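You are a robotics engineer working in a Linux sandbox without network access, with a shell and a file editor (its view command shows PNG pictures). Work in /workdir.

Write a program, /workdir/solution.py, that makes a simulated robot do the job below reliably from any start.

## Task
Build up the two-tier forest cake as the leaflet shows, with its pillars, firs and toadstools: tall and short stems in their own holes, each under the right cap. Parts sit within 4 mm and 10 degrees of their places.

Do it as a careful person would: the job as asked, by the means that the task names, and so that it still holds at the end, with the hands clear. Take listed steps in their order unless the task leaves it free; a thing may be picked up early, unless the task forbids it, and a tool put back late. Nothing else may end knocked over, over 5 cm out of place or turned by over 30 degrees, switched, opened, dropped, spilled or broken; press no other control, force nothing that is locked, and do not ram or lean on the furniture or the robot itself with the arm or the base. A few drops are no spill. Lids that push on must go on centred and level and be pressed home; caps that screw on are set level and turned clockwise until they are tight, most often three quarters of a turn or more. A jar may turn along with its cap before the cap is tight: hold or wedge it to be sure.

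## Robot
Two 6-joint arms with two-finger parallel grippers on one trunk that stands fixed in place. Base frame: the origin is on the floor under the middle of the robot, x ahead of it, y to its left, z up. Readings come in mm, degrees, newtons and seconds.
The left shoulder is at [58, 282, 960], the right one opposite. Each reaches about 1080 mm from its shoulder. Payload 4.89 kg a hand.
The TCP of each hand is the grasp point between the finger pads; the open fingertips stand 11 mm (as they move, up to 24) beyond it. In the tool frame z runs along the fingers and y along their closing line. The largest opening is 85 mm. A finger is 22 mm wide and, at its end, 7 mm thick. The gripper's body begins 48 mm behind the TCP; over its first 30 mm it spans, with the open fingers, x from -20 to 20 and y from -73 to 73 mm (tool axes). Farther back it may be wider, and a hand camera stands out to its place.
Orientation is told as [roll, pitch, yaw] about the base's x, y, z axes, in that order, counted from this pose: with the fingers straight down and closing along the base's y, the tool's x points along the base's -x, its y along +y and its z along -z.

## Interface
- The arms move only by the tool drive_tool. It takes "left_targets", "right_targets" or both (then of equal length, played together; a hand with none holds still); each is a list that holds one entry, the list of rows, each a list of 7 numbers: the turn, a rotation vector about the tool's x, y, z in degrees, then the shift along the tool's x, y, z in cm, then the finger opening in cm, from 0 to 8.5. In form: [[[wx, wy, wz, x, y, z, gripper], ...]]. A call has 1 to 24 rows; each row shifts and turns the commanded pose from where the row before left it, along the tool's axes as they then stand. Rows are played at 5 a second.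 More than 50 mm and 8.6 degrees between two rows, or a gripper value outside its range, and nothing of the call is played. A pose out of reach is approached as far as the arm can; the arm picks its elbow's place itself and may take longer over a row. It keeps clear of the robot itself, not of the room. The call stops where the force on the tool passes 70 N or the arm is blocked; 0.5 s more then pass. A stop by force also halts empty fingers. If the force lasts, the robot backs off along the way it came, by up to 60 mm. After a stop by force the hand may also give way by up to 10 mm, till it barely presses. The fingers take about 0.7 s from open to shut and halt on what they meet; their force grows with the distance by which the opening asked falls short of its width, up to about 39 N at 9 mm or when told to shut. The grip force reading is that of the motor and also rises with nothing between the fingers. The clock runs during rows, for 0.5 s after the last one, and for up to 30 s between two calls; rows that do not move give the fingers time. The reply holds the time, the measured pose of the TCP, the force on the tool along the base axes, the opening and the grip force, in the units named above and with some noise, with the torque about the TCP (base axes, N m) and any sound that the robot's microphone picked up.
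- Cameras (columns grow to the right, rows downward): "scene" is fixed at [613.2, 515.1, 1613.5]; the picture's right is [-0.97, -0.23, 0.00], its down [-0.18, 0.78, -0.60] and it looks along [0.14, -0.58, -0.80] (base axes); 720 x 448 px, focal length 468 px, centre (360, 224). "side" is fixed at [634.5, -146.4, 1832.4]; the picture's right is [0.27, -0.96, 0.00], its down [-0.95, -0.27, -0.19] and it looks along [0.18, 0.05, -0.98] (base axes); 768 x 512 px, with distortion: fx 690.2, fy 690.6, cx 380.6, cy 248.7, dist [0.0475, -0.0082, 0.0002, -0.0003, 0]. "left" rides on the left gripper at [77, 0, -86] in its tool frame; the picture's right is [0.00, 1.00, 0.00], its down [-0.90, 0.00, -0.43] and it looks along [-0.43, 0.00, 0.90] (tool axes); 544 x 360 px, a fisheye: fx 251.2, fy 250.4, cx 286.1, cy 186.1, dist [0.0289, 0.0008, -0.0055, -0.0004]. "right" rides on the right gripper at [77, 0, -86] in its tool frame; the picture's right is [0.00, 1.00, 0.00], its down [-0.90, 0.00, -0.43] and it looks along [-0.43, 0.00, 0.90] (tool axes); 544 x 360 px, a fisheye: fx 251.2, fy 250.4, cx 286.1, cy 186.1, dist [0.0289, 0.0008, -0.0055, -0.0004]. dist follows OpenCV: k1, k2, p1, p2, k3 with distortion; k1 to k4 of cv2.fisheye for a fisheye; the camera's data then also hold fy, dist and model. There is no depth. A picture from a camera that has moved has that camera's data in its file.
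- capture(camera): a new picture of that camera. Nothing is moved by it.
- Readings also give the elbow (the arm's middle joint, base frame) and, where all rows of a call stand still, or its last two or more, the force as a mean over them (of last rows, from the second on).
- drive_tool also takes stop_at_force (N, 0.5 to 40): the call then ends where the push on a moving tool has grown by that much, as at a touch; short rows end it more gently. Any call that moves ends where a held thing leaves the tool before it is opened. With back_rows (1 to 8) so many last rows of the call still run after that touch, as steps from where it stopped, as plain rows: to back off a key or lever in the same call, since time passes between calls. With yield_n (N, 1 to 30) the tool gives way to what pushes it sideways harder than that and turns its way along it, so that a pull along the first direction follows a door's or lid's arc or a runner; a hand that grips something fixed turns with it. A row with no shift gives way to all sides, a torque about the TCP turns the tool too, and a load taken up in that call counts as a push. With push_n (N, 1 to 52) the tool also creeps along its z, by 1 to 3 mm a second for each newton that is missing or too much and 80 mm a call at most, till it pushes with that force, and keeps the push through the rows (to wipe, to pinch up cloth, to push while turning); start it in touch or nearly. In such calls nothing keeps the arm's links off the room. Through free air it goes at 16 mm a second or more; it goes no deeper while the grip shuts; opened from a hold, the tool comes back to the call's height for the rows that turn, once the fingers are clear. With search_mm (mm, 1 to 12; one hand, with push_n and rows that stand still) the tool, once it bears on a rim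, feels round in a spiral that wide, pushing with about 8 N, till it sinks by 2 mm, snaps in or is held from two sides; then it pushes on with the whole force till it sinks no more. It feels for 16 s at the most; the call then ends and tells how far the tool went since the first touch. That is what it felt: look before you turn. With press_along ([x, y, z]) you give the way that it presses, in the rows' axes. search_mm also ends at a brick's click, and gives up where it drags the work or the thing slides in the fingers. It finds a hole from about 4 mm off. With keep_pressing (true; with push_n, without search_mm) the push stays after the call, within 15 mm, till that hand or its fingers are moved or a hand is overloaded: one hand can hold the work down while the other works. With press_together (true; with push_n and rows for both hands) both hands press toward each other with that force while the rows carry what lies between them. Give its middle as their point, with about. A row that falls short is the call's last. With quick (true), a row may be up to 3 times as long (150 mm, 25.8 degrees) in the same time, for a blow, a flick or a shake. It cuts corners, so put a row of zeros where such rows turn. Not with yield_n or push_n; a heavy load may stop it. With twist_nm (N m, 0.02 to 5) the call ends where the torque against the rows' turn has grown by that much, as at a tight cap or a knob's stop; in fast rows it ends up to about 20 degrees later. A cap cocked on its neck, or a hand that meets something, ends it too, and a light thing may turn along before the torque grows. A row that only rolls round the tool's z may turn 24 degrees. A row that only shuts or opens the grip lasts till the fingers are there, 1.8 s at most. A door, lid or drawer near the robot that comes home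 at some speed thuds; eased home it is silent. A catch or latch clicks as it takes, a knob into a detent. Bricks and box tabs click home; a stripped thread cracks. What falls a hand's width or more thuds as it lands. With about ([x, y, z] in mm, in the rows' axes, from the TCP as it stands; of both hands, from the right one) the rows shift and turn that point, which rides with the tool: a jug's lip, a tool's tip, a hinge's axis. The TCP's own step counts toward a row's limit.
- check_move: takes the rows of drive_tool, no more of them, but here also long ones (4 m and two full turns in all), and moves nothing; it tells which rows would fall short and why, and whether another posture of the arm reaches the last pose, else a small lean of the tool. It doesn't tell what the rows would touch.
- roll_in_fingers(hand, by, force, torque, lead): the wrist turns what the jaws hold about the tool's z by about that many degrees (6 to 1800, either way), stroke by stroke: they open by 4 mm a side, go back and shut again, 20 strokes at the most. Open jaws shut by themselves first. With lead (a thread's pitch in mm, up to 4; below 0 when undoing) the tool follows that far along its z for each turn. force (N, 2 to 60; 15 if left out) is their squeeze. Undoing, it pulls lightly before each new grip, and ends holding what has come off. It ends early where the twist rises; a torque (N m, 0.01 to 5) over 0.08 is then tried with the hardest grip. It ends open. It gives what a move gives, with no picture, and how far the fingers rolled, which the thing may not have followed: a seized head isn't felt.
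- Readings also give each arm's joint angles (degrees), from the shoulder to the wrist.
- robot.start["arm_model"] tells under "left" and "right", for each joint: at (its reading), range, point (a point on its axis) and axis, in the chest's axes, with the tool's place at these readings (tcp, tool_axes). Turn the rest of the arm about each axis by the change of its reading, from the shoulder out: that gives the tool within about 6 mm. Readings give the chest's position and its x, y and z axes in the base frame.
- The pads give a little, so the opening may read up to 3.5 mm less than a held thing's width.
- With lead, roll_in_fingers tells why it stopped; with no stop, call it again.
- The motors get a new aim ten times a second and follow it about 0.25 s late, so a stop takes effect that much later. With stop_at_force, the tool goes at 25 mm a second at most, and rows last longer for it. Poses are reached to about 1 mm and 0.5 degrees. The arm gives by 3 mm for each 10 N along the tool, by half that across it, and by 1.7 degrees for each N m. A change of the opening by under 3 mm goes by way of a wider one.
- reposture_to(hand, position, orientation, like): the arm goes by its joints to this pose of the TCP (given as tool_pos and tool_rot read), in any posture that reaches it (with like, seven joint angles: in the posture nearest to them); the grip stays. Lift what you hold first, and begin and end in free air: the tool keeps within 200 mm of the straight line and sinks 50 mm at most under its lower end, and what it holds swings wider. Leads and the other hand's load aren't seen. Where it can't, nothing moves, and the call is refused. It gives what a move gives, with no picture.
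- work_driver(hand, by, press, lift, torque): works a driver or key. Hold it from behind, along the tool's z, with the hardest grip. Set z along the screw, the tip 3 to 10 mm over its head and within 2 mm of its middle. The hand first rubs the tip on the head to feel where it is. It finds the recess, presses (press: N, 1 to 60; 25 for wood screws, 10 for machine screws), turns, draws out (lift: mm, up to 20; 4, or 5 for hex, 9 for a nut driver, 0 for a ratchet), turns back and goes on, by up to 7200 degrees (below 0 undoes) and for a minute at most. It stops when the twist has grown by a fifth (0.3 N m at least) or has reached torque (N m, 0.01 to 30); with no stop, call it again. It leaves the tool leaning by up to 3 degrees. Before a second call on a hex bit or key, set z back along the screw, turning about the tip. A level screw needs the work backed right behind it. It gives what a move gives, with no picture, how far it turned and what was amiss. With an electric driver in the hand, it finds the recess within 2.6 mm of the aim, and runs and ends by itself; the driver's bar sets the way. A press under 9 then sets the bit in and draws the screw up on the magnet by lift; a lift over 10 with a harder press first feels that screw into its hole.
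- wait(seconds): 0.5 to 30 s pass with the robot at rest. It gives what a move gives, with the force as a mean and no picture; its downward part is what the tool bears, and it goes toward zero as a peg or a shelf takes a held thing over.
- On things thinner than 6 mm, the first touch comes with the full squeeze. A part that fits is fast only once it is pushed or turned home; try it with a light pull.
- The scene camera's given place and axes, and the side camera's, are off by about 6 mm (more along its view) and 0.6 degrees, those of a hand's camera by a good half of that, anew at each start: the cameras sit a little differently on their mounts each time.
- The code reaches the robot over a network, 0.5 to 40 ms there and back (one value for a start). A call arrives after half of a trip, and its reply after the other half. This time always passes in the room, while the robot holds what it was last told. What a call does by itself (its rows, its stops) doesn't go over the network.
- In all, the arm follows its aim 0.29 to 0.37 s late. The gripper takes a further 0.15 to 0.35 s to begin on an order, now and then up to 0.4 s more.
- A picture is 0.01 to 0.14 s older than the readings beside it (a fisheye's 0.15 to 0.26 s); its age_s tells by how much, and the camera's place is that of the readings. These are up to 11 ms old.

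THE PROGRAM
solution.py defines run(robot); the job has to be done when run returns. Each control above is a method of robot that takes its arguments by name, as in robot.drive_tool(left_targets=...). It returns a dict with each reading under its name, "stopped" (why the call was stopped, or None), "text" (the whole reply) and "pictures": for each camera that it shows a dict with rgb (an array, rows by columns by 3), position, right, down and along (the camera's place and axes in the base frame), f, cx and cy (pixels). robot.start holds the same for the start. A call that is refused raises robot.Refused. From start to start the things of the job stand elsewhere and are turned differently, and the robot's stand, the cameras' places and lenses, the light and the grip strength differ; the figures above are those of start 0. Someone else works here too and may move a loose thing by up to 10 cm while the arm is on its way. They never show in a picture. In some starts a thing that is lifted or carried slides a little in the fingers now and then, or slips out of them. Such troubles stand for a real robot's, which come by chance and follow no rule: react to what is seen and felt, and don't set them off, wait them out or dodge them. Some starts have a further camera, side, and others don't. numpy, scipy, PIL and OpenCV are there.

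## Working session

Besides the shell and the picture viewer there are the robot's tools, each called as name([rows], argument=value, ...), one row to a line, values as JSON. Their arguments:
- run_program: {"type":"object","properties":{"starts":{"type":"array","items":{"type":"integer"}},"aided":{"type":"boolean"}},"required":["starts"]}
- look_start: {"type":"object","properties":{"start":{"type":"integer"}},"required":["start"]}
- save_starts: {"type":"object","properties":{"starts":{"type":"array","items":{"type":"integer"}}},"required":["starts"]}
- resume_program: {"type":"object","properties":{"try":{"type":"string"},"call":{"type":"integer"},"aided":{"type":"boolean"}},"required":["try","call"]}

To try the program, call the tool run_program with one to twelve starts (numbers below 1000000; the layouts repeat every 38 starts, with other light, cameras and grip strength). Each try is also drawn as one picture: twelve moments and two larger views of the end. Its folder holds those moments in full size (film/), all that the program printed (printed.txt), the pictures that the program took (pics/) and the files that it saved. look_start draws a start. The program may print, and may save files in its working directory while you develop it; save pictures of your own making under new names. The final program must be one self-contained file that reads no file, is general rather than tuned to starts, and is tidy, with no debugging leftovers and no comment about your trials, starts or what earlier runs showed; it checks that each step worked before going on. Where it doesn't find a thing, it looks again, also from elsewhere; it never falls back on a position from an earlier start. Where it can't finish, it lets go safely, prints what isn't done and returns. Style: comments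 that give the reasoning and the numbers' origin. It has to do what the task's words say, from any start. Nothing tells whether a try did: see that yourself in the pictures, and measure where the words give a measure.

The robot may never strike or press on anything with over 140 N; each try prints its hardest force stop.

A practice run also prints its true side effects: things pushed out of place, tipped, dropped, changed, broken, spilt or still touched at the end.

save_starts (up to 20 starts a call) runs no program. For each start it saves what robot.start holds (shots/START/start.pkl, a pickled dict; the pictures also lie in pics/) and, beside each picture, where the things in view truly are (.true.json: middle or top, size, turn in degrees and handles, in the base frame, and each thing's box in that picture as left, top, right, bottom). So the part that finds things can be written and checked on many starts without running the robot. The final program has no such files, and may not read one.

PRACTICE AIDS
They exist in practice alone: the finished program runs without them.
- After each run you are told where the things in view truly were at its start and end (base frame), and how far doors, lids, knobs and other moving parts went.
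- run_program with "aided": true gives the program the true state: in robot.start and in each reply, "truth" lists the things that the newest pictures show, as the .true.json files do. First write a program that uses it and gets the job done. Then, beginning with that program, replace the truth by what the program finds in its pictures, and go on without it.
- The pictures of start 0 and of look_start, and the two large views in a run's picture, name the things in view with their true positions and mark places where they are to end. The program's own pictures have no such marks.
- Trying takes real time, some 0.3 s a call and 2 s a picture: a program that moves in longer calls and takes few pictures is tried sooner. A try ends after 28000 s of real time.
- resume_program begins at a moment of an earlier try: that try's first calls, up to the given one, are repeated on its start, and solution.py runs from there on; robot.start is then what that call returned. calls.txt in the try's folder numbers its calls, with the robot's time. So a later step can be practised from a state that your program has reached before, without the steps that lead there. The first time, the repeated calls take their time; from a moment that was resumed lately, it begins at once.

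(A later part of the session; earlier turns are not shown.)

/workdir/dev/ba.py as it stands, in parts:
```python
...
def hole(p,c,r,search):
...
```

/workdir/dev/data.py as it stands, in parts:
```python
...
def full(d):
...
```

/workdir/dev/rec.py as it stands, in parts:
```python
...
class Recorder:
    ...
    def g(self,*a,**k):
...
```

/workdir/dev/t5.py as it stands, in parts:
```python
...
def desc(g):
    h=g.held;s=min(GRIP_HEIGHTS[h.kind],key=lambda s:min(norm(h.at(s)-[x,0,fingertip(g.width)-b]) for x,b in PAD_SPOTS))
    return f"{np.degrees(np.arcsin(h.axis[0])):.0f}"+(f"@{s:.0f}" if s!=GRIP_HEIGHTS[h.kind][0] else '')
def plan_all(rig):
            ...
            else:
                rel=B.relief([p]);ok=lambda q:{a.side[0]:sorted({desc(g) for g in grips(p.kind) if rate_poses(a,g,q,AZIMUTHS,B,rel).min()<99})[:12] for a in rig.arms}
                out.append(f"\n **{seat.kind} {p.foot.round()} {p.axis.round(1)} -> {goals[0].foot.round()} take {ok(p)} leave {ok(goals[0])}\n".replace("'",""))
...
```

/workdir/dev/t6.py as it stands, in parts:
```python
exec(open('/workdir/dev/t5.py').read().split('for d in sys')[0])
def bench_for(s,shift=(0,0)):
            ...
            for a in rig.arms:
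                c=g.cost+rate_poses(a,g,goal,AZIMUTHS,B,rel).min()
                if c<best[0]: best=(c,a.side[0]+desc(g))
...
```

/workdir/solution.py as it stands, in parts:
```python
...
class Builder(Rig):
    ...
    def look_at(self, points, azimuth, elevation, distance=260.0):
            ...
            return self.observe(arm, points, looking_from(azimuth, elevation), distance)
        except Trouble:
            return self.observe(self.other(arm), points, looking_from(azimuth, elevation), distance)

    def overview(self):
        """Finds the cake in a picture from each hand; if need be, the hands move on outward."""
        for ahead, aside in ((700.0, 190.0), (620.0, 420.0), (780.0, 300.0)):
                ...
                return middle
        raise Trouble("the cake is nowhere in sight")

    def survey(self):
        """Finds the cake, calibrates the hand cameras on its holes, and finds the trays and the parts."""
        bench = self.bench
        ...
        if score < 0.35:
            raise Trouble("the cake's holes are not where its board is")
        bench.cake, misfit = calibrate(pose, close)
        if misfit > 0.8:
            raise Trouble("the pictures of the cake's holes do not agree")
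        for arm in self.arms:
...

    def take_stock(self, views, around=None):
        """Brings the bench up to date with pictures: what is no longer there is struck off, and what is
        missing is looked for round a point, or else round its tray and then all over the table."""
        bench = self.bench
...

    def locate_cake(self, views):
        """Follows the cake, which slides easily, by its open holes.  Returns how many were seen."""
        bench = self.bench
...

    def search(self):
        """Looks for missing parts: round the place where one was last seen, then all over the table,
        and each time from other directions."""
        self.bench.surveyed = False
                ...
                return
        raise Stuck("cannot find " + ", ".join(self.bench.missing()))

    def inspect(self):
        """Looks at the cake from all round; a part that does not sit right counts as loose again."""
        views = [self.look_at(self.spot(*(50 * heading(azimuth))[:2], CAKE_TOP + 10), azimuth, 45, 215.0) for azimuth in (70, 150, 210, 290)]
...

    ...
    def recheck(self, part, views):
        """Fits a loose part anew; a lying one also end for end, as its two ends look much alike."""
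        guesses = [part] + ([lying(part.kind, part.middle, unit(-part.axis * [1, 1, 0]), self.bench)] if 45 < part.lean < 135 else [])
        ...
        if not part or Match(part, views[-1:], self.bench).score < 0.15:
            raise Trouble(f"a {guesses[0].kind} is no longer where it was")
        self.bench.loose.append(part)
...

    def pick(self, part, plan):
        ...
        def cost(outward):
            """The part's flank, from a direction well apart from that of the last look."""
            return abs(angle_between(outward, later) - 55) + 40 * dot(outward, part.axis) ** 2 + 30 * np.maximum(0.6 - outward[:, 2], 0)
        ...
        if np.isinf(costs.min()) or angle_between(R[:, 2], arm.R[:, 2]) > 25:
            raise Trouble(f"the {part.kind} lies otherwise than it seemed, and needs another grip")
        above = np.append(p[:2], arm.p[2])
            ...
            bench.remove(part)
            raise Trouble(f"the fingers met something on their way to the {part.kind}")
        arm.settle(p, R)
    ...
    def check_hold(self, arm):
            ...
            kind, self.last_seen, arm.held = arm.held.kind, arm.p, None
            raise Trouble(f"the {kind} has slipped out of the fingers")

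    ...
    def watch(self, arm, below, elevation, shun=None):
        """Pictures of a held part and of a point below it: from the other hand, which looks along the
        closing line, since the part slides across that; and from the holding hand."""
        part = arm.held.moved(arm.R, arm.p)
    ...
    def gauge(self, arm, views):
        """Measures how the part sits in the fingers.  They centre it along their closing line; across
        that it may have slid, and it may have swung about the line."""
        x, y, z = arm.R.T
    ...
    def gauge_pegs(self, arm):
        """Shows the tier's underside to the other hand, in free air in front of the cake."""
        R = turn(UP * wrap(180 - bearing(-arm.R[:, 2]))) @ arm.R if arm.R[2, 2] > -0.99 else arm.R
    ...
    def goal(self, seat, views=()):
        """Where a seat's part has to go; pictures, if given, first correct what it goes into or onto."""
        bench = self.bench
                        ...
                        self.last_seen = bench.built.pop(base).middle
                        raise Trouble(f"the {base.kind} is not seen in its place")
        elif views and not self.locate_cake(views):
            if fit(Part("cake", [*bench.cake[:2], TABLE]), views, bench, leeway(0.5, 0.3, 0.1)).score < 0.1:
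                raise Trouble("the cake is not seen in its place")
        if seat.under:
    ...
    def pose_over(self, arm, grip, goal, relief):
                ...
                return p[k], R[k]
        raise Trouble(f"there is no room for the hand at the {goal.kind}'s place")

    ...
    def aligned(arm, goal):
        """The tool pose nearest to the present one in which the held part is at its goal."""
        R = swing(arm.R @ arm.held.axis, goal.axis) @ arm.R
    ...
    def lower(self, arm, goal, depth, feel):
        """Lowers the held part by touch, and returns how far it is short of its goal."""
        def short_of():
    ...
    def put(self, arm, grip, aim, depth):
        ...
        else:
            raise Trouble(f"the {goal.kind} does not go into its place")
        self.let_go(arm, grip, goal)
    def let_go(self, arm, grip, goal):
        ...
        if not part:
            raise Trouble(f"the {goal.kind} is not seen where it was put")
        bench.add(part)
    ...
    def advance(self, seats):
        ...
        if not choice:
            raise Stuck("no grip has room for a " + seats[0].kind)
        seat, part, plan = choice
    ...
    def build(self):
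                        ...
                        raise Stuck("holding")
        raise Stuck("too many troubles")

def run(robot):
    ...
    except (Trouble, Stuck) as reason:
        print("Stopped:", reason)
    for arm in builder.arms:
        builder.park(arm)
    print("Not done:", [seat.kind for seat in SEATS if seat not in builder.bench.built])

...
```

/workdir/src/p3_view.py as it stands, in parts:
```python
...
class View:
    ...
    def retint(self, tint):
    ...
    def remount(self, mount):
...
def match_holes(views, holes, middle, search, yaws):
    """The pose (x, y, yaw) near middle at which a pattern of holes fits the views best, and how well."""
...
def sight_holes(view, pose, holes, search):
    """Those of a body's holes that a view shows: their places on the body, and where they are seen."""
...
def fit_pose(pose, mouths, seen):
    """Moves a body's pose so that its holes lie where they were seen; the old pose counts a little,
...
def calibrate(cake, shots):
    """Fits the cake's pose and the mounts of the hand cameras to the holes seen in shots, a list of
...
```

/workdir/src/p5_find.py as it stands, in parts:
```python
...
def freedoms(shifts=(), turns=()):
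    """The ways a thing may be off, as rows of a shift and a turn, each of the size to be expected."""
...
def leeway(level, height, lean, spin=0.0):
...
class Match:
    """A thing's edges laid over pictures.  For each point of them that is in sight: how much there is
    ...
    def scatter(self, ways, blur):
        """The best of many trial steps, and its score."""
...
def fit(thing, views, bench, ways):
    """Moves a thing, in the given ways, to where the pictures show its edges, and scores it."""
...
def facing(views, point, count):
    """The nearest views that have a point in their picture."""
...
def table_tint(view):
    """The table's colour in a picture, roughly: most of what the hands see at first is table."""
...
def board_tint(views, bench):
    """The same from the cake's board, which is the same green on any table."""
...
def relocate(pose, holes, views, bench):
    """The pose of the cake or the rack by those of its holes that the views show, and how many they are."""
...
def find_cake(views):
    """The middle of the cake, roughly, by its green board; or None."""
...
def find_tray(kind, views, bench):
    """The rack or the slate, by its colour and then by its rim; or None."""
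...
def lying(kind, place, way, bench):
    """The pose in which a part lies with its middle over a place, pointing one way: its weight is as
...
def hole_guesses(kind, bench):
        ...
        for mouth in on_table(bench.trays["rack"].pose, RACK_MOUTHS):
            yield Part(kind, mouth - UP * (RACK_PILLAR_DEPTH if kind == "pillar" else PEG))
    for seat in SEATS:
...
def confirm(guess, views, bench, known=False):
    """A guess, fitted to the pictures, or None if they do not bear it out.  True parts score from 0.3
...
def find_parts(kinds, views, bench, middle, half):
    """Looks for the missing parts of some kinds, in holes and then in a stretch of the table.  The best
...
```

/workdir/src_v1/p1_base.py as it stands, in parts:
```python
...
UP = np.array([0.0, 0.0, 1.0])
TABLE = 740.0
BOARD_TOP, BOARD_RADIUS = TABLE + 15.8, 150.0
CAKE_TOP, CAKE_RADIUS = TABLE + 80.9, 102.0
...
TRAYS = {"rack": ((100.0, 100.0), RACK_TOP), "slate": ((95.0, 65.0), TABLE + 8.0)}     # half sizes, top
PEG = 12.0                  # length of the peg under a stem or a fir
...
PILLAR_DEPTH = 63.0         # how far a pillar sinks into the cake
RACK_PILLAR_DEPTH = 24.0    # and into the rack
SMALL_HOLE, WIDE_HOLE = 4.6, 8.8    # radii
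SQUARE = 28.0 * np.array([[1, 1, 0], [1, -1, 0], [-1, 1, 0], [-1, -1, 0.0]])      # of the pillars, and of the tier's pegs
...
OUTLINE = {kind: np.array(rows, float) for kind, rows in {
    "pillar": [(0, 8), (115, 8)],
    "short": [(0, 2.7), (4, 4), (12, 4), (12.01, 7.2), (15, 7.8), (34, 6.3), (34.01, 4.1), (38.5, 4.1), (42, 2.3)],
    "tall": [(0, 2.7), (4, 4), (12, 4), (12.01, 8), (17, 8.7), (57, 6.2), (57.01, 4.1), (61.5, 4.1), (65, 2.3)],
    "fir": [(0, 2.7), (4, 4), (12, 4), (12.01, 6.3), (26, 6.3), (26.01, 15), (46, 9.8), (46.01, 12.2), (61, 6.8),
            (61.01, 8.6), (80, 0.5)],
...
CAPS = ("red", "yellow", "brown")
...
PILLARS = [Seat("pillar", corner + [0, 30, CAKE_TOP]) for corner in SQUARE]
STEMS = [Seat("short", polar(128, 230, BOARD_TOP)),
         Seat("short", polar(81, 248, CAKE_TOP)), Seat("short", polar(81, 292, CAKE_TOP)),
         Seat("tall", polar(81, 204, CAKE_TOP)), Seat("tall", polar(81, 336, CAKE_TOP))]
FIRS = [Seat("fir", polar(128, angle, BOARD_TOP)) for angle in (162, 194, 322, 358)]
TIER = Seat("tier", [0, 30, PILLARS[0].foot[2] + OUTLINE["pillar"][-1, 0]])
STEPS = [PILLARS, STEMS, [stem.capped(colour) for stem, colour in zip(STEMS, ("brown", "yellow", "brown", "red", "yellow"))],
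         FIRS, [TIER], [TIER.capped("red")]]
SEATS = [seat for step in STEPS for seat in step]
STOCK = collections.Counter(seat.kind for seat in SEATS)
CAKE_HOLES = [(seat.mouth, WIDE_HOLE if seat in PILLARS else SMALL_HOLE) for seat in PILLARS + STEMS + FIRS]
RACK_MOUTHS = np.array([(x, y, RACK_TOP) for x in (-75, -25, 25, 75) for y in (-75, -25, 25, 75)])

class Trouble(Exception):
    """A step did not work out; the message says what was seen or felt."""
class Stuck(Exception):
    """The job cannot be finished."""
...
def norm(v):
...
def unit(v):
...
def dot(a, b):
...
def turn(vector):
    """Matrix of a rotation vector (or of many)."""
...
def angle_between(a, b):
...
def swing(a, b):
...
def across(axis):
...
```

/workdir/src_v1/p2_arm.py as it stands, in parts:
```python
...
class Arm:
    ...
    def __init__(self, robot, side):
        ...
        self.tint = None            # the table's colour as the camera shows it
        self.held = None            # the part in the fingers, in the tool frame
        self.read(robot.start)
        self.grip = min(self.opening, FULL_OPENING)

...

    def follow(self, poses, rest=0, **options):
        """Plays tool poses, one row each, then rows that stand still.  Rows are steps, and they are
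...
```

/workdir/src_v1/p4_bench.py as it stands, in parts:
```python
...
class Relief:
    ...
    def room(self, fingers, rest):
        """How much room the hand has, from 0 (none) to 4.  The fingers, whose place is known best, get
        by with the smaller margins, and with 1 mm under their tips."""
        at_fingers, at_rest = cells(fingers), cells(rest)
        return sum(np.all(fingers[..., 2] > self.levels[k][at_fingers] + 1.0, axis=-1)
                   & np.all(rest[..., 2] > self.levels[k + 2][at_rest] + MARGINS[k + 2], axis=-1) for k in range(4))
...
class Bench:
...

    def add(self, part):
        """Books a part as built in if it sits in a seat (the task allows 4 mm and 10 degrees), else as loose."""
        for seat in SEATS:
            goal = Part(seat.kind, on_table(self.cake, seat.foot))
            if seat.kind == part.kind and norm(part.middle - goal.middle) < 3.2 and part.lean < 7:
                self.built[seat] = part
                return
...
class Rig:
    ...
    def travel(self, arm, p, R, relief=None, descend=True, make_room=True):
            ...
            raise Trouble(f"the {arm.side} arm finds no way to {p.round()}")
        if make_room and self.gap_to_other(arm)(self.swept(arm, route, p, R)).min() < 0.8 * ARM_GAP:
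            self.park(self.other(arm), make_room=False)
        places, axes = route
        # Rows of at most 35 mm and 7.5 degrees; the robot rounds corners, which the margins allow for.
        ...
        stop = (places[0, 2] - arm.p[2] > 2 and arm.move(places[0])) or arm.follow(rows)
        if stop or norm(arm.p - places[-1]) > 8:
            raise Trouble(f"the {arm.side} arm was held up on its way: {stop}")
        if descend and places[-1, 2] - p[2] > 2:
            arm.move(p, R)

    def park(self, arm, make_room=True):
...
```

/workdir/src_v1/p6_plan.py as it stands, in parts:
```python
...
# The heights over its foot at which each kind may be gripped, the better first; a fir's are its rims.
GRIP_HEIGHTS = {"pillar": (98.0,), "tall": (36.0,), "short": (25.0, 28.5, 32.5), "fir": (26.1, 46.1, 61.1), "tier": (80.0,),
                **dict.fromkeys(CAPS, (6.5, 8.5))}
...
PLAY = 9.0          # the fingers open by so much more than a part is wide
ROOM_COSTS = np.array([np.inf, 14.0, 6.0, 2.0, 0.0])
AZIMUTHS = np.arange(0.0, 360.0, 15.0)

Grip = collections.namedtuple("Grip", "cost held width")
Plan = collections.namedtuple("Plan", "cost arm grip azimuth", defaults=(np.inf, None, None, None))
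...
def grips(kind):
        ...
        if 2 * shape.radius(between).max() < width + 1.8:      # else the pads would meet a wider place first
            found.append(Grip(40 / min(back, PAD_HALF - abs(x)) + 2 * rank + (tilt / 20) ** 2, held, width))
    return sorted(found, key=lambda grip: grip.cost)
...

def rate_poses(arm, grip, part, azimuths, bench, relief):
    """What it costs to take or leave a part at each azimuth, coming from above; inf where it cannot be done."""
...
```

```bash
cd /workdir; python3 - <<'E'
def sub(f,a,b):
    s=open(f).read();assert s.count(a)==1,(f,a,s.count(a));open(f,'w').write(s.replace(a,b))
f='src/p6_plan.py'
s=open(f).read()
a=s.index('def rate_poses(')
s=s[:a]+'''def rate_poses(arm, grip, part, azimuths, bench, relief, give=2.5):
    """Tool poses for taking or leaving a part at each azimuth, coming from above, and what they cost;
    inf where it cannot be done.  The hand stays higher by up to give mm where the floor is in its way,
    and for what lies flat it goes down as far as the floor allows."""
    p, R = poses_for(grip.held, part, azimuths)
    tips = np.stack(combinations((-PAD_HALF, PAD_HALF), np.array([-0.5, 0.5]) * (grip.width + 7), fingertip(grip.width)), -1)
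    tips = tips @ np.swapaxes(R, -1, -2) + p[:, None]
    rise = np.max(bench.floor(tips) + FLOOR_GAP - tips[..., 2], axis=1).clip(-2.5 if 45 < part.lean < 135 else 0.0)
    p = p + np.outer(rise, UP)
    costs, slack = np.full(len(p), np.inf), arm.joints(p, R)[1]
    k = np.flatnonzero((slack > SLACK) & (rise < give))
    if len(k):
        fingers, rest = arm.body(p[k], R[k], grip.width + PLAY)
        load = grip.held.rings(12.0, 6).reshape(-1, 3) @ np.swapaxes(R[k], -1, -2) + p[k, None]
        lift = np.maximum(relief.lift(np.concatenate([fingers, rest, load], axis=1)), 35.0)
        slack = np.minimum(slack[k], arm.joints(p[k] + lift[:, None] * UP, R[k])[1])
        costs[k] = (ROOM_COSTS[relief.room(fingers, rest)] + np.where(slack > SLACK, 30 / np.maximum(slack, SLACK), np.inf)
                    + 6 * rise[k].clip(0) + 10 * abs(R[k, 2, 1])    # fingers that close level press nothing sideways
                    + 0.03 * np.maximum(-arm.sign * (p[k] - 200 * R[k, :, 2])[:, 1], 0))    # leaves the other arm its side
    return costs, p, R


def plan_grips(arms, part, goals, bench):
    """For each goal, the best plan to take a part there: the arm, the grip, and its azimuth at the part."""
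    relief, plans = bench.relief([part]), [Plan()] * len(goals)
    for grip, arm in itertools.product(grips(part.kind), arms):
        if all(plan.cost < grip.cost for plan in plans):
            break
        taking = grip.cost + rate_poses(arm, grip, part, AZIMUTHS, bench, relief)[0]
        for k, goal in enumerate(goals):
            if taking.min() < plans[k].cost:
                leaving = rate_poses(arm, grip, goal, AZIMUTHS, bench, relief)[0]
                # The tier's pegs are hidden till it is lifted, so some turn in every quarter has to be open.
                total = taking.min() + (leaving.reshape(4, -1).min(axis=0).max() if part.kind == "tier" else leaving.min())
                if total < plans[k].cost:
                    plans[k] = Plan(total, arm, grip, AZIMUTHS[taking.argmin()])
    return plans
'''
s=s.replace('''ROOM_COSTS =''','''FLOOR_GAP = 0.7     # left under the fingertips
ROOM_COSTS =''')
s=s.replace('"short": (25.0, 28.5, 32.5)','"short": (26.0, 29.0, 32.5)')
open(f,'w').write(s)
f='src/p4_bench.py'
sub(f,'''by with the smaller margins, and with 1 mm under their tips."""''','''by with the smaller margins, and with none under their tips."""''')
sub(f,'self.levels[k][at_fingers] + 1.0, axis=-1)','self.levels[k][at_fingers], axis=-1)')
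sub(f,'''        """Books a part as built in if it sits in a seat (the task allows 4 mm and 10 degrees), else as loose."""
        for seat in SEATS:
            goal = Part(seat.kind, on_table(self.cake, seat.foot))
            if seat.kind == part.kind and norm(part.middle - goal.middle) < 3.2 and part.lean < 7:
''','''        """Books a part as built in if it sits in a seat, else as loose.  At a seat's depth it can only
        be in the hole or on the pin, whatever the pictures make of the last millimetres sideways."""
        for seat in SEATS:
            off = part.foot - on_table(self.cake, seat.foot)
            if seat.kind == part.kind and norm(off[:2]) < 5.0 and abs(off[2]) < 2.5 and part.lean < 8:
''')
sub(f,'''        if make_room and self.gap_to_other(arm)(self.swept(arm, route, p, R)).min() < 0.8 * ARM_GAP:
            self.park(self.other(arm), make_room=False)
''','''        other = self.other(arm)     # one that holds a part stays; ways are chosen so that it can
        if make_room and not other.held and self.gap_to_other(arm)(self.swept(arm, route, p, R)).min() < 0.8 * ARM_GAP:
            self.park(other, make_room=False)
''')
sub(f,'''        if stop or norm(arm.p - places[-1]) > 8:
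            raise Trouble(f"the {arm.side} arm was held up on its way: {stop}")
        if descend and places[-1, 2] - p[2] > 2:
            arm.move(p, R)
''','''        if not stop and descend and norm(arm.p - places[-1]) < 8 and places[-1, 2] - p[2] > 2:
            stop, places = arm.move(p, R), [p]
        if stop or norm(arm.p - places[-1]) > 8:
            arm.move(arm.p + 20 * UP)
            raise Trouble(f"the {arm.side} arm did not get to its goal: {stop or 'it fell short'}")
''')
f='src/p2_arm.py'
sub(f,'''        self.held = None            # the part in the fingers, in the tool frame
''','''        self.held = None            # the part in the fingers, in the tool frame
        self.origin = None          # and where that was taken from
''')
sub(f,'''    def follow(self, poses''','''    def load(self):
        """The held part, in the base frame."""
        return self.held.moved(self.R, self.p)

    def hold(self, part):
        self.held = part.moved(self.R.T, -self.R.T @ self.p)

    def follow(self, poses''')
E
cat > src/p7_job.py <<'E'
# ---------------------------------------------------------------------------------------------
# Looking over the table
# ---------------------------------------------------------------------------------------------
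# Where the survey looks on each side of the cake: ahead and aside of its middle, and from which
# azimuth and elevation.  Every spot of the table is then seen from at least three directions.
SURVEY = ((-130, 230, 180, 65), (60, 230, 60, 70), (-130, 400, 135, 60), (60, 400, 90, 60), (-30, 300, -100, 55))
RACK_KINDS, SLATE_KINDS = ("pillar", "tall", "short", "fir"), CAPS + ("tier",)


class Surveyor(Rig):
    """Keeps the bench up to date with what the hand cameras show."""

    def __init__(self, robot):
        super().__init__(robot)
        self.last_seen = None       # where a part went missing

    def spot(self, ahead, aside, z):
        return np.array([[self.bench.cake[0] + ahead, self.bench.cake[1] + aside, z]])

    def look_at(self, points, azimuth, elevation, distance=260.0):
        """A picture of a place: from an empty hand, and from the one on that side of the cake, if it can."""
        side = 1 if points[0, 1] + 100 * heading(azimuth)[1] > self.bench.cake[1] else -1
        arm = min(self.arms, key=lambda arm: (bool(arm.held), arm.sign != side))
        try:
            return self.observe(arm, points, looking_from(azimuth, elevation), distance)
        except Trouble:
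            return self.observe(self.other(arm), points, looking_from(azimuth, elevation), distance)

    def overview(self):
        """Finds the cake in a picture from each hand; if need be, the hands move on outward."""
        for ahead, aside in ((700.0, 190.0), (620.0, 420.0), (780.0, 300.0)):
            views = []
            for arm in self.arms:
                self.travel(arm, np.array([ahead, arm.sign * aside - 90.0, 1060.0]), tool_axes(0, 0, 0))
                views.append(self.shoot(arm))
                views[-1].retint(table_tint(views[-1]))
            middle = find_cake(views)
            if middle is not None:
                return middle
        raise Trouble("the cake is nowhere in sight")

    def survey(self):
        """Finds the cake, calibrates the hand cameras on its holes, and finds the trays and the parts."""
        bench = self.bench
        bench.cake = np.append(self.overview(), 0.0)
        close, wide = [], []
        for arm in self.arms:
            for azimuth, elevation in ((180, 89), (180, 50), (90, 50), (20, 62)):
                cost = looking_from(arm.sign * azimuth, elevation)
                close.append((arm, self.observe(arm, self.spot(0, 0, CAKE_TOP + 1), cost, 215.0)))
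            for ahead, aside, azimuth, elevation in SURVEY:
                cost = looking_from(arm.sign * azimuth, elevation)
                wide.append((arm, self.observe(arm, self.spot(ahead, arm.sign * aside, TABLE + 30), cost, 260.0)))
        pose, score = match_holes([view for _, view in close[:2] + close[4:6]], CAKE_HOLES, bench.cake, 16, np.arange(0.0, 360, 2))
        if score < 0.35:
            raise Trouble("the cake's holes are not where its board is")
        bench.cake, misfit = calibrate(pose, close)
        if misfit > 0.8:
            raise Trouble("the pictures of the cake's holes do not agree")
        for arm in self.arms:
            own = [view for owner, view in close + wide if owner is arm]
            arm.tint = board_tint(own, bench)
            for view in own:
                view.remount(arm.mount)
                view.retint(arm.tint)
        self.take_stock([view for _, view in close + wide])

    def take_stock(self, views, around=None):
        """Brings the bench up to date with pictures: what is no longer there is struck off, and what is
        missing is looked for round a point, or else round its tray and then all over the table."""
        bench = self.bench
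        self.locate_cake(views)
        for kind in TRAYS:
            tray = bench.trays.get(kind)
            if tray:
                tray = fit(tray, facing(views, tray.middle, 6), bench, leeway(2, 0, 0, 1))
            if not tray or tray.sight > 1.5:
                tray = tray if tray and tray.score > 0.3 else find_tray(kind, views, bench)
                bench.trays.update({kind: tray} if tray else {})
        for seat in [seat for seat in SEATS if seat in bench.built][::-1] + [None]:
            # What bears another part is in its place as long as that is.
            if not any(seat is above.under or (seat in PILLARS and above is TIER) for above in bench.built if seat):
                for part in [bench.built[seat]] if seat else bench.loose:
                    self.review(part, [view for view in views if norm(view.eye - part.middle) < 340])
        if around is not None:
            find_parts(STOCK, views, bench, around, (200, 200))
        else:
            for kind, kinds, half in (("rack", RACK_KINDS, (220, 220)), ("slate", SLATE_KINDS, (360, 220))):
                if kind in bench.trays:
                    find_parts(kinds, views, bench, bench.trays[kind].pose, half)
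            find_parts(STOCK, views, bench, bench.cake, (280, 520))
        bench.surveyed = not bench.missing()

    def review(self, part, views):
        """Fits a part anew if the views show enough of its place, and strikes it off if it is not there."""
        if Match(part, views, self.bench, [part]).sight > 1.2:
            self.bench.remove(part)
            found = confirm(part, views, self.bench, known=True)
            if found:
                self.bench.add(found)
            else:
                self.last_seen = part.middle

    def locate_cake(self, views):
        """Follows the cake, which slides easily, by its open holes.  Returns how many were seen."""
        bench = self.bench
        pose, count = relocate(bench.cake, bench.open_holes(), views, bench)
        bench.move_cake(pose)
        return count

    def regain_cake(self, search):
        """Finds the cake after a shift of up to search mm, by its open holes and the bores of its pillars."""
        bench = self.bench
        bench.surveyed = False
        views = [self.look_at(self.spot(0, 0, CAKE_TOP), azimuth, 75, 260.0) for azimuth in (100, 180, 260)]
        holes = bench.open_holes() + [(seat.foot + OUTLINE["pillar"][-1, 0] * UP, SMALL_HOLE) for seat in PILLARS if seat in bench.built]
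        pose, score = match_holes(views, holes, bench.cake, search, bench.cake[2] + np.arange(-40.0, 40.1, 0.5))
        if score < 0.3:
            raise Trouble("the cake's holes are not found again")
        bench.move_cake(pose)
        self.take_stock(views, bench.cake)

    def search(self):
        """Looks for missing parts: round the place where one was last seen, then all over the table,
        and each time from other directions."""
        self.bench.surveyed = False
        for shift in (0, 60, 200):
            if self.last_seen is not None:
                place = np.append(self.last_seen[:2], self.bench.floor(self.last_seen[None])[0] + 15)
                self.take_stock([self.look_at(place[None], shift + azimuth, 60, 230.0) for azimuth in (60, 180, 300)], place)
            if self.bench.missing():
                self.take_stock([self.look_at(self.spot(ahead, side * aside, TABLE + 30), side * (azimuth + shift), elevation)
                                 for side in (1, -1) for ahead, aside, azimuth, elevation in SURVEY + ((100, 90, 40, 70), (-150, 90, 160, 55))])
            if not self.bench.missing():
                return
        raise Stuck("cannot find " + ", ".join(self.bench.missing()))

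    def inspect(self):
        """Looks at the cake from all round; a part that does not sit right counts as loose again."""
        views = [self.look_at(self.spot(*(50 * heading(azimuth))[:2], CAKE_TOP + 10), azimuth, 40, 215.0) for azimuth in (70, 150, 210, 290)]
        self.take_stock(views, self.bench.cake)

    def vacant_mouths(self, kind):
        """The rack's holes that are seen to be open and of the size for a kind of part."""
        rack = self.bench.trays.get("rack")
        if kind not in RACK_KINDS or not rack:
            return []
        holes = [(mouth, WIDE_HOLE if kind == "pillar" else SMALL_HOLE) for mouth in RACK_MOUTHS]
        return list(sight_holes(self.look_at(rack.middle[None], 180, 80), rack.pose, holes, 4.0)[0])


# ---------------------------------------------------------------------------------------------
# Handling one part
# ---------------------------------------------------------------------------------------------
TOUCH = 4.0         # N; well over the force readings' noise, and too little to shift the cake
PUSH = 9.0          # N, to get a part past the chamfer of its hole
HOVER = 14.0        # a part waits so far over its hole while it is measured; it may have slid a little


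class Handler(Surveyor):
    """Takes parts and puts them down."""

    def recheck(self, part, views):
        """Fits a loose part anew; a lying one also end for end, as its two ends look much alike."""
        guesses = [part] + ([lying(part.kind, part.middle, unit(-part.axis * [1, 1, 0]), self.bench)] if 45 < part.lean < 135 else [])
        self.bench.remove(part)
        self.last_seen = part.middle
        found = list(filter(None, (confirm(guess, views, self.bench, known=True) for guess in guesses)))
        part = max(found, key=lambda part: part.score) if found else None
        if not part or Match(part, views[-1:], self.bench).score < 0.15:
            raise Trouble(f"a {guesses[0].kind} is no longer where it was")
        self.bench.add(part)
        return part

    def grasp(self, part, plan):
        """Shuts the fingers on a part where it is.  The last look comes just before they go down."""
        bench, arm, grip = self.bench, plan.arm, plan.grip
        p, R = poses_for(grip.held, part, np.array(plan.azimuth))
        later = unit(p + R @ CAMERA + 60 * UP - part.middle)

        def cost(outward):
            """The part's flank, from a direction well apart from that of the last look."""
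            return abs(angle_between(outward, later) - 55) + 40 * dot(outward, part.axis) ** 2 + 30 * np.maximum(0.6 - outward[:, 2], 0)

        views = [self.observe(arm, part.at(np.array([0.6, 0.8, 1.0]) * part.length), cost, 180.0, [part])]
        arm.set_grip(grip.width + PLAY)
        relief = bench.relief()
        self.travel(arm, p + UP * relief.lift(self.cloud(arm, p, R)), R, relief, descend=False)
        views.append(self.shoot(arm))
        part = self.recheck(part, views)

        # The azimuth that keeps the hand turned as it is, or one close by.
        offsets = np.arange(-15.0, 16.0, 5.0)
        costs, p, R = rate_poses(arm, grip, part, bearing(np.array(across(part.axis)) @ R[:, 1]) + offsets, bench, bench.relief([part]))
        k = np.argmin(costs + abs(offsets) / 10)
        p, R = p[k], R[k]
        if np.isinf(costs[k]) or angle_between(R[:, 2], arm.R[:, 2]) > 25:
            raise Trouble(f"the {part.kind} lies otherwise than it seemed, and needs another grip")
        bench.remove(part)
        above = np.append(p[:2], arm.p[2])
        arm.settle(above, R, 0.8, 2)
        if arm.move(p, R, stop_at_force=TOUCH) and arm.p[2] > p[2] + 2.5:
            arm.move(above, R)
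            raise Trouble(f"the fingers met something on their way to the {part.kind}")
        arm.settle(p, R)
        arm.set_grip(0.0)
        width = arm.opening
        if not grip.width - 4.5 < width < 2 * part.outline[:, 1].clip(0, grip.width / 2 + 3).max() + 2:
            arm.set_grip(max(grip.width, width) + PLAY)
            arm.move(above, R)
            raise Trouble(f"the fingers shut to {width:.1f} mm on a {part.kind}")
        arm.origin = part
        arm.hold(part)
        # The pads centre the part, and line a long one up between them.
        held, height = arm.held, (grip.held.at(grip.height) - arm.held.foot) @ arm.held.axis
        axis = held.axis if part.kind in CAPS else unit(held.axis * [1, 0, 1])
        arm.held = Part(part.kind, held.at(height) * [1, 0, 1] - height * axis, axis)

    def pick(self, part, plan):
        """Takes a part, and draws it out of any hole that it stands in."""
        arm = plan.arm
        self.grasp(part, plan)
        arm.move(arm.p + UP * (self.bench.floor(part.foot[None])[0] - part.foot[2] + 8).clip(8), step=10.0)
        self.check_hold(arm)

    def check_hold(self, arm):
        if arm.held and arm.opening < 4.0:
            kind, self.last_seen, arm.held = arm.held.kind, arm.p, None
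            raise Trouble(f"the {kind} has slipped out of the fingers")

    def watch(self, arm, below, elevation, shun=None):
        """Pictures of a held part and of a point below it: from the other hand, which looks along the
        closing line, since the part slides across that; and from the holding hand."""
        def cost(outward):
            level = unit(outward * [1, 1, 0])
            aside = np.degrees(np.arccos(abs(level @ arm.R[:, 1]).clip(0, 1)))
            repeat = 0 if shun is None else np.maximum(60 - angle_between(outward, shun), 0)
            return abs(90 - angle_between(outward, UP) - elevation) + 0.4 * abs(aside - 20) + repeat

        points = np.vstack([arm.load().at(np.array([-1.0, 4.0, 9.0])), below])
        try:
            view = self.observe(self.other(arm), points, cost, 175.0)
        except Trouble:     # from where it rests, the other hand has more ways to come
            self.park(self.other(arm), make_room=False)
            view = self.observe(self.other(arm), points, cost, 175.0)
        views = [view, self.shoot(arm)]
        self.check_hold(arm)
        return views

    def gauge(self, arm, views):
        """Measures how the part sits in the fingers.  They centre it along their closing line; across
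        that it may have slid, and it may have swung about the line."""
        x, y, z = arm.R.T
        expected, pivot = arm.load(), arm.p + (fingertip(arm.opening) - 7) * z
        spin = [2.0 * expected.axis] if isinstance(expected, Tier) else []
        ways = freedoms([2.5 * x, 2.5 * z, 0.3 * y], [5 * y, (3.0 if expected.kind in CAPS else 1.0) * np.cross(y, expected.axis), *spin])
        best = (0.0, None)
        for angle, slide in itertools.product((0, -12, 12, -25, 25, -40, 40), (0, -6, 6, 13, -13)):
            swung = expected.moved(turn(angle * y), pivot - turn(angle * y) @ pivot - slide * expected.axis)
            part = fit(swung, views, self.bench, ways)
            best = max(best, (part.score - 0.001 * abs(angle) - 0.003 * abs(slide), part), key=lambda pair: pair[0])
        part = best[1]
        if best[0] < 0.2:
            raise Trouble(f"the {expected.kind} cannot be made out in the fingers")
        arm.hold(part)
        for view in views:
            view.load = part

    def gauge_pegs(self, arm):
        """Shows the tier's underside to the other hand, in free air in front of the cake."""
        R = turn(UP * wrap(180 - bearing(-arm.R[:, 2]))) @ arm.R if arm.R[2, 2] > -0.99 else arm.R
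        self.travel(arm, np.array([self.bench.cake[0] - 190, arm.sign * 40, 1000.0]) - R @ arm.held.foot, R)
        views = self.watch(arm, np.zeros((0, 3)), -30)
        body = fit(arm.load(), views, self.bench, leeway(2, 3, 4))
        trials = [Tier(body.foot, body.axis, heading(angle)) for angle in np.arange(0.0, 90, 4)]
        arm.hold(max(trials, key=lambda tier: Match(tier, views[:1], self.bench).scatter(leeway(0.5, 0.5, 0.3, 2), 0.8)[1]))
        self.gauge(arm, views)

    def pose_over(self, arm, goal, relief):
        """The cost of the best tool pose in which the held part is at its goal, and that pose.  If the
        part has slid up, the fingertips end on the surface and it drops the last of the way."""
        azimuths = np.arange(0.0, 360, 7.5)
        if isinstance(goal, Tier):
            R = poses_for(arm.held, goal, np.array(0.0))[1]
            azimuths = bearing(goal.spoke) - bearing(R @ arm.held.spoke) + np.arange(0.0, 360, 90)
        costs, p, R = rate_poses(arm, Grip(0.0, arm.held, arm.opening), goal, azimuths, self.bench, relief, give=5.0)
        k = np.argmin(costs + 0.01 * abs(arm.joints(p, R)[0] - arm.joints(arm.p, arm.R)[0]).max(axis=1))
        return costs[k], p[k], R[k]

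    def hover(self, arm, goal, depth):
        """Brings the held part over its goal."""
        relief = self.bench.relief()
        cost, p, R = self.pose_over(arm, goal, relief)
        if np.isinf(cost):
            raise Trouble(f"there is no room for the hand at the {goal.kind}'s place")
        self.travel(arm, p + (depth + HOVER) * UP, R, relief)

    @staticmethod
    def aligned(arm, goal):
        """The tool pose nearest to the present one in which the held part is at its goal."""
        R = swing(arm.R @ arm.held.axis, goal.axis) @ arm.R
        if isinstance(goal, Tier):
            R = turn(UP * wrap(bearing(goal.spoke) - bearing(R @ arm.held.spoke), 90)) @ R
        return goal.foot - R @ arm.held.foot, R

    def lower(self, arm, goal, depth, feel):
        """Lowers the held part by touch, and returns how far it is short of its goal."""
        def short_of():
            return (arm.load().foot - goal.foot)[2]

        p, R = self.aligned(arm, goal)
        arm.settle(np.append(p[:2], arm.p[2]), R, 1.5, 1)
        arm.settle(p + (depth + 3) * UP, R, 0.35)
        # At each stop the hand gives way to where the chamfer guides the part, and goes on from there.
        for force in (TOUCH, PUSH, PUSH):
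            before = short_of()
            arm.move(arm.p - (before + 3.5) * UP, step=10.0, stop_at_force=force)
            if short_of() < 2.0 or (force == PUSH and short_of() > before - 1.0):
                break
        if feel and short_of() > max(depth - 2.5, 2.0):     # it stands on the rim
            arm.follow([], rest=2, push_n=PUSH, search_mm=4.0, press_along=(-UP @ arm.R).tolist())
        self.check_hold(arm)
        return short_of()

    def put(self, arm, aim, depth):
        """Puts the held part down, depth mm into a hole.  aim gives the goal, corrected by any pictures
        that it is handed."""
        goal, shun, misses = aim(), None, 0
        if isinstance(goal, Tier):
            self.gauge_pegs(arm)
        self.hover(arm, goal, depth)
        for _ in range(6):
            views = self.watch(arm, goal.at(np.array([depth + 1.0])), 0 if goal.kind == "tier" else 15 if goal.kind in CAPS else 30, shun)
            self.gauge(arm, views)
            goal = aim(views)
            if angle_between(arm.load().axis, goal.axis) > 7:   # it has swung: straighten it, and look again
                self.hover(arm, goal, depth)
                continue
            if self.lower(arm, goal, depth, misses > 1) < np.clip(depth / 2, 3.0, 15.0):
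                self.let_go(arm, goal)
                return
            arm.move(arm.p + UP * (goal.foot[2] + depth + HOVER - arm.load().foot[2]), step=15.0)
            shun, misses = unit(views[0].eye - goal.foot), misses + 1
        raise Trouble(f"the {goal.kind} does not go into its place")

    def release(self, arm):
        """Opens, and rises clear of the part."""
        part, arm.held = arm.load(), None
        self.last_seen = part.middle
        arm.set_grip(arm.opening + PLAY - 1)
        tip = (arm.p + fingertip(arm.opening) * arm.R[:, 2])[2] - PAD_HALF * abs(arm.R[2, 0])
        arm.move(arm.p + UP * max(part.rings()[..., 2].max() + 12 - tip, 20.0), step=15.0)

    def let_go(self, arm, goal):
        """Releases a part, and looks at how it has been left."""
        self.release(arm)
        part = confirm(goal, [self.shoot(arm), self.shoot(self.other(arm))], self.bench, known=True)
        if not part:
            raise Trouble(f"the {goal.kind} is not seen where it was put")
        self.bench.add(part)

    def in_rack(self, kind, mouth, views=()):
        """A part's pose in a hole of the rack; pictures, if given, first correct the rack's pose."""
        rack = self.bench.trays["rack"]
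        holes = [(mouth, radius) for mouth in RACK_MOUTHS for radius in (SMALL_HOLE, WIDE_HOLE)]
        rack = self.bench.trays["rack"] = Tray("rack", relocate(rack.pose, holes, views, self.bench)[0])
        return Part(kind, on_table(rack.pose, mouth) - rack_depth(kind) * UP)

    def put_aside(self, arm, mouths):
        """Stands the held part in one of some holes of the rack, from where any grip can take it; if
        the hand cannot, the part goes back to where it came from."""
        kind, origin, relief = arm.held.kind, arm.origin, self.bench.relief()
        costs = [self.pose_over(arm, self.in_rack(kind, mouth), relief)[0] for mouth in mouths]
        if np.isfinite(min(costs, default=np.inf)):
            self.put(arm, functools.partial(self.in_rack, kind, mouths[np.argmin(costs)]), rack_depth(kind))
        else:
            self.put(arm, lambda views=(): origin, max(self.bench.floor(origin.foot[None])[0] - origin.foot[2], 0.0))

    def empty(self, arm):
        """Gets a part out of the fingers after a trouble: if all else fails, it is lowered by touch."""
        try:
            arm.follow([], rest=2)      # time for fingers that have lost it to shut
            self.check_hold(arm)
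            self.put_aside(arm, self.vacant_mouths(arm.held.kind))
        except Trouble as trouble:
            print("Trouble:", trouble)
            if arm.held:
                p, R = self.aligned(arm, arm.origin)
                self.travel(arm, p, R, descend=False)
                arm.move(p - 5 * UP, stop_at_force=TOUCH)
                self.release(arm)


# ---------------------------------------------------------------------------------------------
# The job
# ---------------------------------------------------------------------------------------------
DETOUR = 14.0       # the cost of handling a part twice: about that of two easy plans
DRAW = 40.0         # how far the cake may be drawn nearer; the task lets things end 50 mm from their place


class Builder(Handler):
    """Builds the kit up in the leaflet's order."""

    def __init__(self, robot):
        super().__init__(robot)
        self.drawn = False

    def goal(self, seat, views=()):
        """Where a seat's part has to go; pictures, if given, first correct what it goes into or onto."""
        bench, bases = self.bench, [seat.under] if seat.under else PILLARS if seat is TIER else []
        if views and not self.locate_cake(views) and not bases:
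            if fit(Part("cake", [*bench.cake[:2], TABLE]), views, bench, leeway(0.5, 0.3, 0.1)).score < 0.1:
                raise Trouble("the cake is not seen in its place")
        for base in bases if views else []:
            bench.built[base] = fit(bench.built[base], views, bench, leeway(1.0, 0.3, 0.7))
            if bench.built[base].score < 0.12 and bench.built[base].sight > 0.5:
                self.last_seen = bench.built.pop(base).middle
                raise Trouble(f"the {base.kind} is not seen in its place")
        tops = np.array([bench.built[base].at(bench.built[base].length) for base in bases])
        if seat is TIER:
            pose = fit_pose(bench.cake, np.array([[*base.mouth[:2], seat.mouth[2]] for base in PILLARS]), tops)[0]
            return Tier(on_table(pose, seat.foot), UP, heading(pose[2]))
        return Part(seat.kind, [*tops[0, :2], seat.foot[2]] if bases else on_table(bench.cake, seat.foot))

    def choose(self, seats):
        """The part for the first of some seats, and its plan.  Like parts are shared out among like
        seats at the least cost in all."""
        alike = [seat for seat in seats if seat.kind == seats[0].kind]
        parts = [part for part in self.bench.loose if part.kind == seats[0].kind]
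        plans = [plan_grips(self.arms, part, [self.goal(seat) for seat in alike], self.bench) for part in parts]
        order = min(itertools.permutations(range(len(parts)), len(alike)),
                    key=lambda order: sum(min(plans[n][k].cost, 500) * (1 + 0.01 * (k == 0)) for k, n in enumerate(order)))
        return parts[order[0]], plans[order[0]][0]

    def draw_nearer(self):
        """Draws the cake toward the robot by a pillar, along a way that is free."""
        bench, self.drawn = self.bench, True
        for way in heading(np.array([180.0, 160.0, 200.0, 140.0, 220.0])):
            middle = np.append(bench.cake[:2], 0) + DRAW * way
            rim = middle + (BOARD_RADIUS + 4) * heading(bearing(way) + np.arange(-90.0, 91, 3))
            if np.any(bench.floor(rim) > TABLE) or any(norm((part.rings() - middle)[..., :2]).min() < BOARD_RADIUS + 6 for part in bench.loose):
                continue
            # The farther a pillar stands from the line of the pull, the more the cake turns.
            for seat in sorted(PILLARS, key=lambda seat: norm(np.cross(way, (bench.built[seat].foot - middle) * [1, 1, 0]))):
                pillar = bench.built[seat]
                plan = plan_grips(self.arms, pillar, [pillar], bench)[0]
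                if plan.arm:
                    self.grasp(pillar, plan)
                    start = plan.arm.p
                    plan.arm.move(start + DRAW * way, step=4.0, stop_at_force=25.0)
                    bench.built[seat] = plan.arm.origin
                    bench.move_cake(bench.cake + (plan.arm.p - start) * [1, 1, 0])
                    self.release(plan.arm)
                    self.regain_cake(12.0)
                    return
        raise Stuck("a place on the cake is out of reach")

    def advance(self, seats):
        """Builds in the next part, or brings that a step nearer."""
        seat, goal = seats[0], self.goal(seats[0])
        part, plan = self.choose(seats)
        if not plan.arm and not self.drawn and seat in FIRS and not plan_grips(self.arms, goal, [goal], self.bench)[0].arm:
            self.draw_nearer()
            return
        if plan.cost > 2 * DETOUR and part.lean > 20:
            mouths = self.vacant_mouths(part.kind)
            plans = plan_grips(self.arms, part, [self.in_rack(part.kind, mouth) for mouth in mouths], self.bench)
            detour = min(plans, key=lambda plan: plan.cost, default=Plan())
            if detour.cost + DETOUR < plan.cost:
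                self.pick(part, detour)
                self.put_aside(detour.arm, mouths)
                return
        if not plan.arm:
            raise Stuck("no grip has room for a " + seat.kind)
        self.pick(part, plan)
        self.bench.tried.add(seat)
        self.put(plan.arm, functools.partial(self.goal, seat), seat.depth)

    def build(self):
        self.survey()
        troubles, inspected = 0, None
        while troubles < 20:
            try:
                for arm in self.arms:
                    if arm.held:
                        self.empty(arm)
                if self.bench.missing():
                    self.search()
                step = next((step for step in STEPS if any(seat not in self.bench.built for seat in step)), None)
                if step in ([TIER], None) and inspected != (step,):
                    inspected = (step,)
                    self.inspect()
                elif step is None:
                    return
                else:
                    inspected = None
                    self.advance([seat for seat in step if seat not in self.bench.built])
            except Trouble as trouble:
                print("Trouble:", trouble)
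                troubles += 1
        raise Stuck("too many troubles")


def run(robot):
    builder = Builder(robot)
    try:
        builder.build()
    except (Trouble, Stuck) as reason:
        print("Stopped:", reason)
    for arm in builder.arms:
        builder.park(arm)
    print("Not done:", [seat.kind for seat in SEATS if seat not in builder.bench.built])
E
python3 - <<'E'
def sub(f,a,b):
    s=open(f).read();assert s.count(a)==1,(f,a,s.count(a));open(f,'w').write(s.replace(a,b))
f='/workdir/src/p4_bench.py'
sub(f,'''    def add(self, part):''','''    def open_holes(self):
        return [hole for hole, seat in zip(CAKE_HOLES, PILLARS + STEMS + FIRS) if seat not in self.built]

    def add(self, part):''')
f='/workdir/src/p1_base.py'
sub(f,'''RACK_PILLAR_DEPTH = 24.0    # and into the rack
''','')
sub(f,'''class Trouble(Exception):''','''def rack_depth(kind):
    return 24.0 if kind == "pillar" else PEG


class Trouble(Exception):''')
sub('/workdir/src/p5_find.py','UP * (RACK_PILLAR_DEPTH if kind == "pillar" else PEG))','rack_depth(kind) * UP)')
f='/workdir/src/p6_plan.py'
sub(f,'namedtuple("Grip", "cost held width")','namedtuple("Grip", "cost held width height", defaults=(None,))')
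sub(f,'(tilt / 20) ** 2, held, width))','(tilt / 20) ** 2, held, width, height))')
f='/workdir/dev/t5.py'
s=open(f).read()
s=s.replace("rate_poses(a,g,q,AZIMUTHS,B,rel).min()","rate_poses(a,g,q,AZIMUTHS,B,rel)[0].min()").replace("h=g.held;s=min(GRIP_HEIGHTS[h.kind],key=lambda s:min(norm(h.at(s)-[x,0,fingertip(g.width)-b]) for x,b in PAD_SPOTS))","h=g.held;s=g.height")
open(f,'w').write(s)
sub('/workdir/dev/t6.py','B,rel).min()','B,rel)[0].min()')
E
python3 dev/t5.py
```

```text
008_start2 [807.53 -75.35 -94.03]  19
008_start22 [ 813.04 -134.49  -90.18] fiL:r60/35 17
008_start30 [ 873.28 -128.04  -92.89] fi:r-30@61/18 17
009_start15 [813.24  19.27   7.92] shL:r-60@32/40 fi:r50@61/34 
 **fir [861. 280. 756.] [-0. -0.  1.] -> [941.  32. 744.] take {l: [-10, -10@46, -10@61, -20, -20@46, -20@61, -30, -30@46, -30@61, -40, -40@46, -40@61], r: [-40, -40@46, -40@61, -50, -50@46, -50@61, -60@46, -60@61, 40, 40@46, 40@61, 50@61]} leave {l: [], r: []}
 26
009_start19 [ 826.75 -121.61    4.3 ] shL:r-60@32/29 fiL:l-60@61/33 fi:r-50@61/26 fi:r-10@61/24 31
009_start26 [ 812.13 -185.85  -90.29] shL:l-60@32/27 
 **short [768.  -0. 749.] [-0.1 -1.  -0.1] -> [ 737. -216.  809.] take {l: [-80], r: [-80]} leave {l: [-10, -10@29, -10@32, -20, -20@29, -20@32, -30, -30@29, -30@32, -40, -40@29, -40@32], r: [-10, -10@29, -10@32, -20, -20@29, -20@32, -30, -30@29, -30@32, -40, -40@29, -40@32]}
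 fiL:l-50/21 18
009_start32 [824.51 -70.87 -91.71] shL:r-60@32/32 19
009_start37 [ 851.61  -35.53 -171.11] br:l-20@8/27 
 **fir [873. 178. 756.] [ 0. -0.  1.] -> [978. -56. 744.] take {l: [-10, -10@46, -10@61, -20, -20@46, -20@61, -30, -30@46, -30@61, -40, -40@46, -40@61], r: [-30, -30@46, -30@61, -40, -40@46, -40@61, -50, -50@46, -50@61, -60@46, -60@61, -70@61]} leave {l: [], r: []}
 
 **fir [872. 228. 756.] [ 0. -0.  1.] -> [970.  14. 744.] take {l: [-10, -10@46, -10@61, -20, -20@46, -20@61, -30, -30@46, -30@61, -40, -40@46, -40@61], r: [-30, -30@46, -30@61, -40, -40@46, -40@61, -50, -50@46, -50@61, -60, -60@46, -60@61]} leave {l: [], r: []}
 24
009_start6 [ 795.25 -197.54  -87.36] shL:l-60@32/25 15
```

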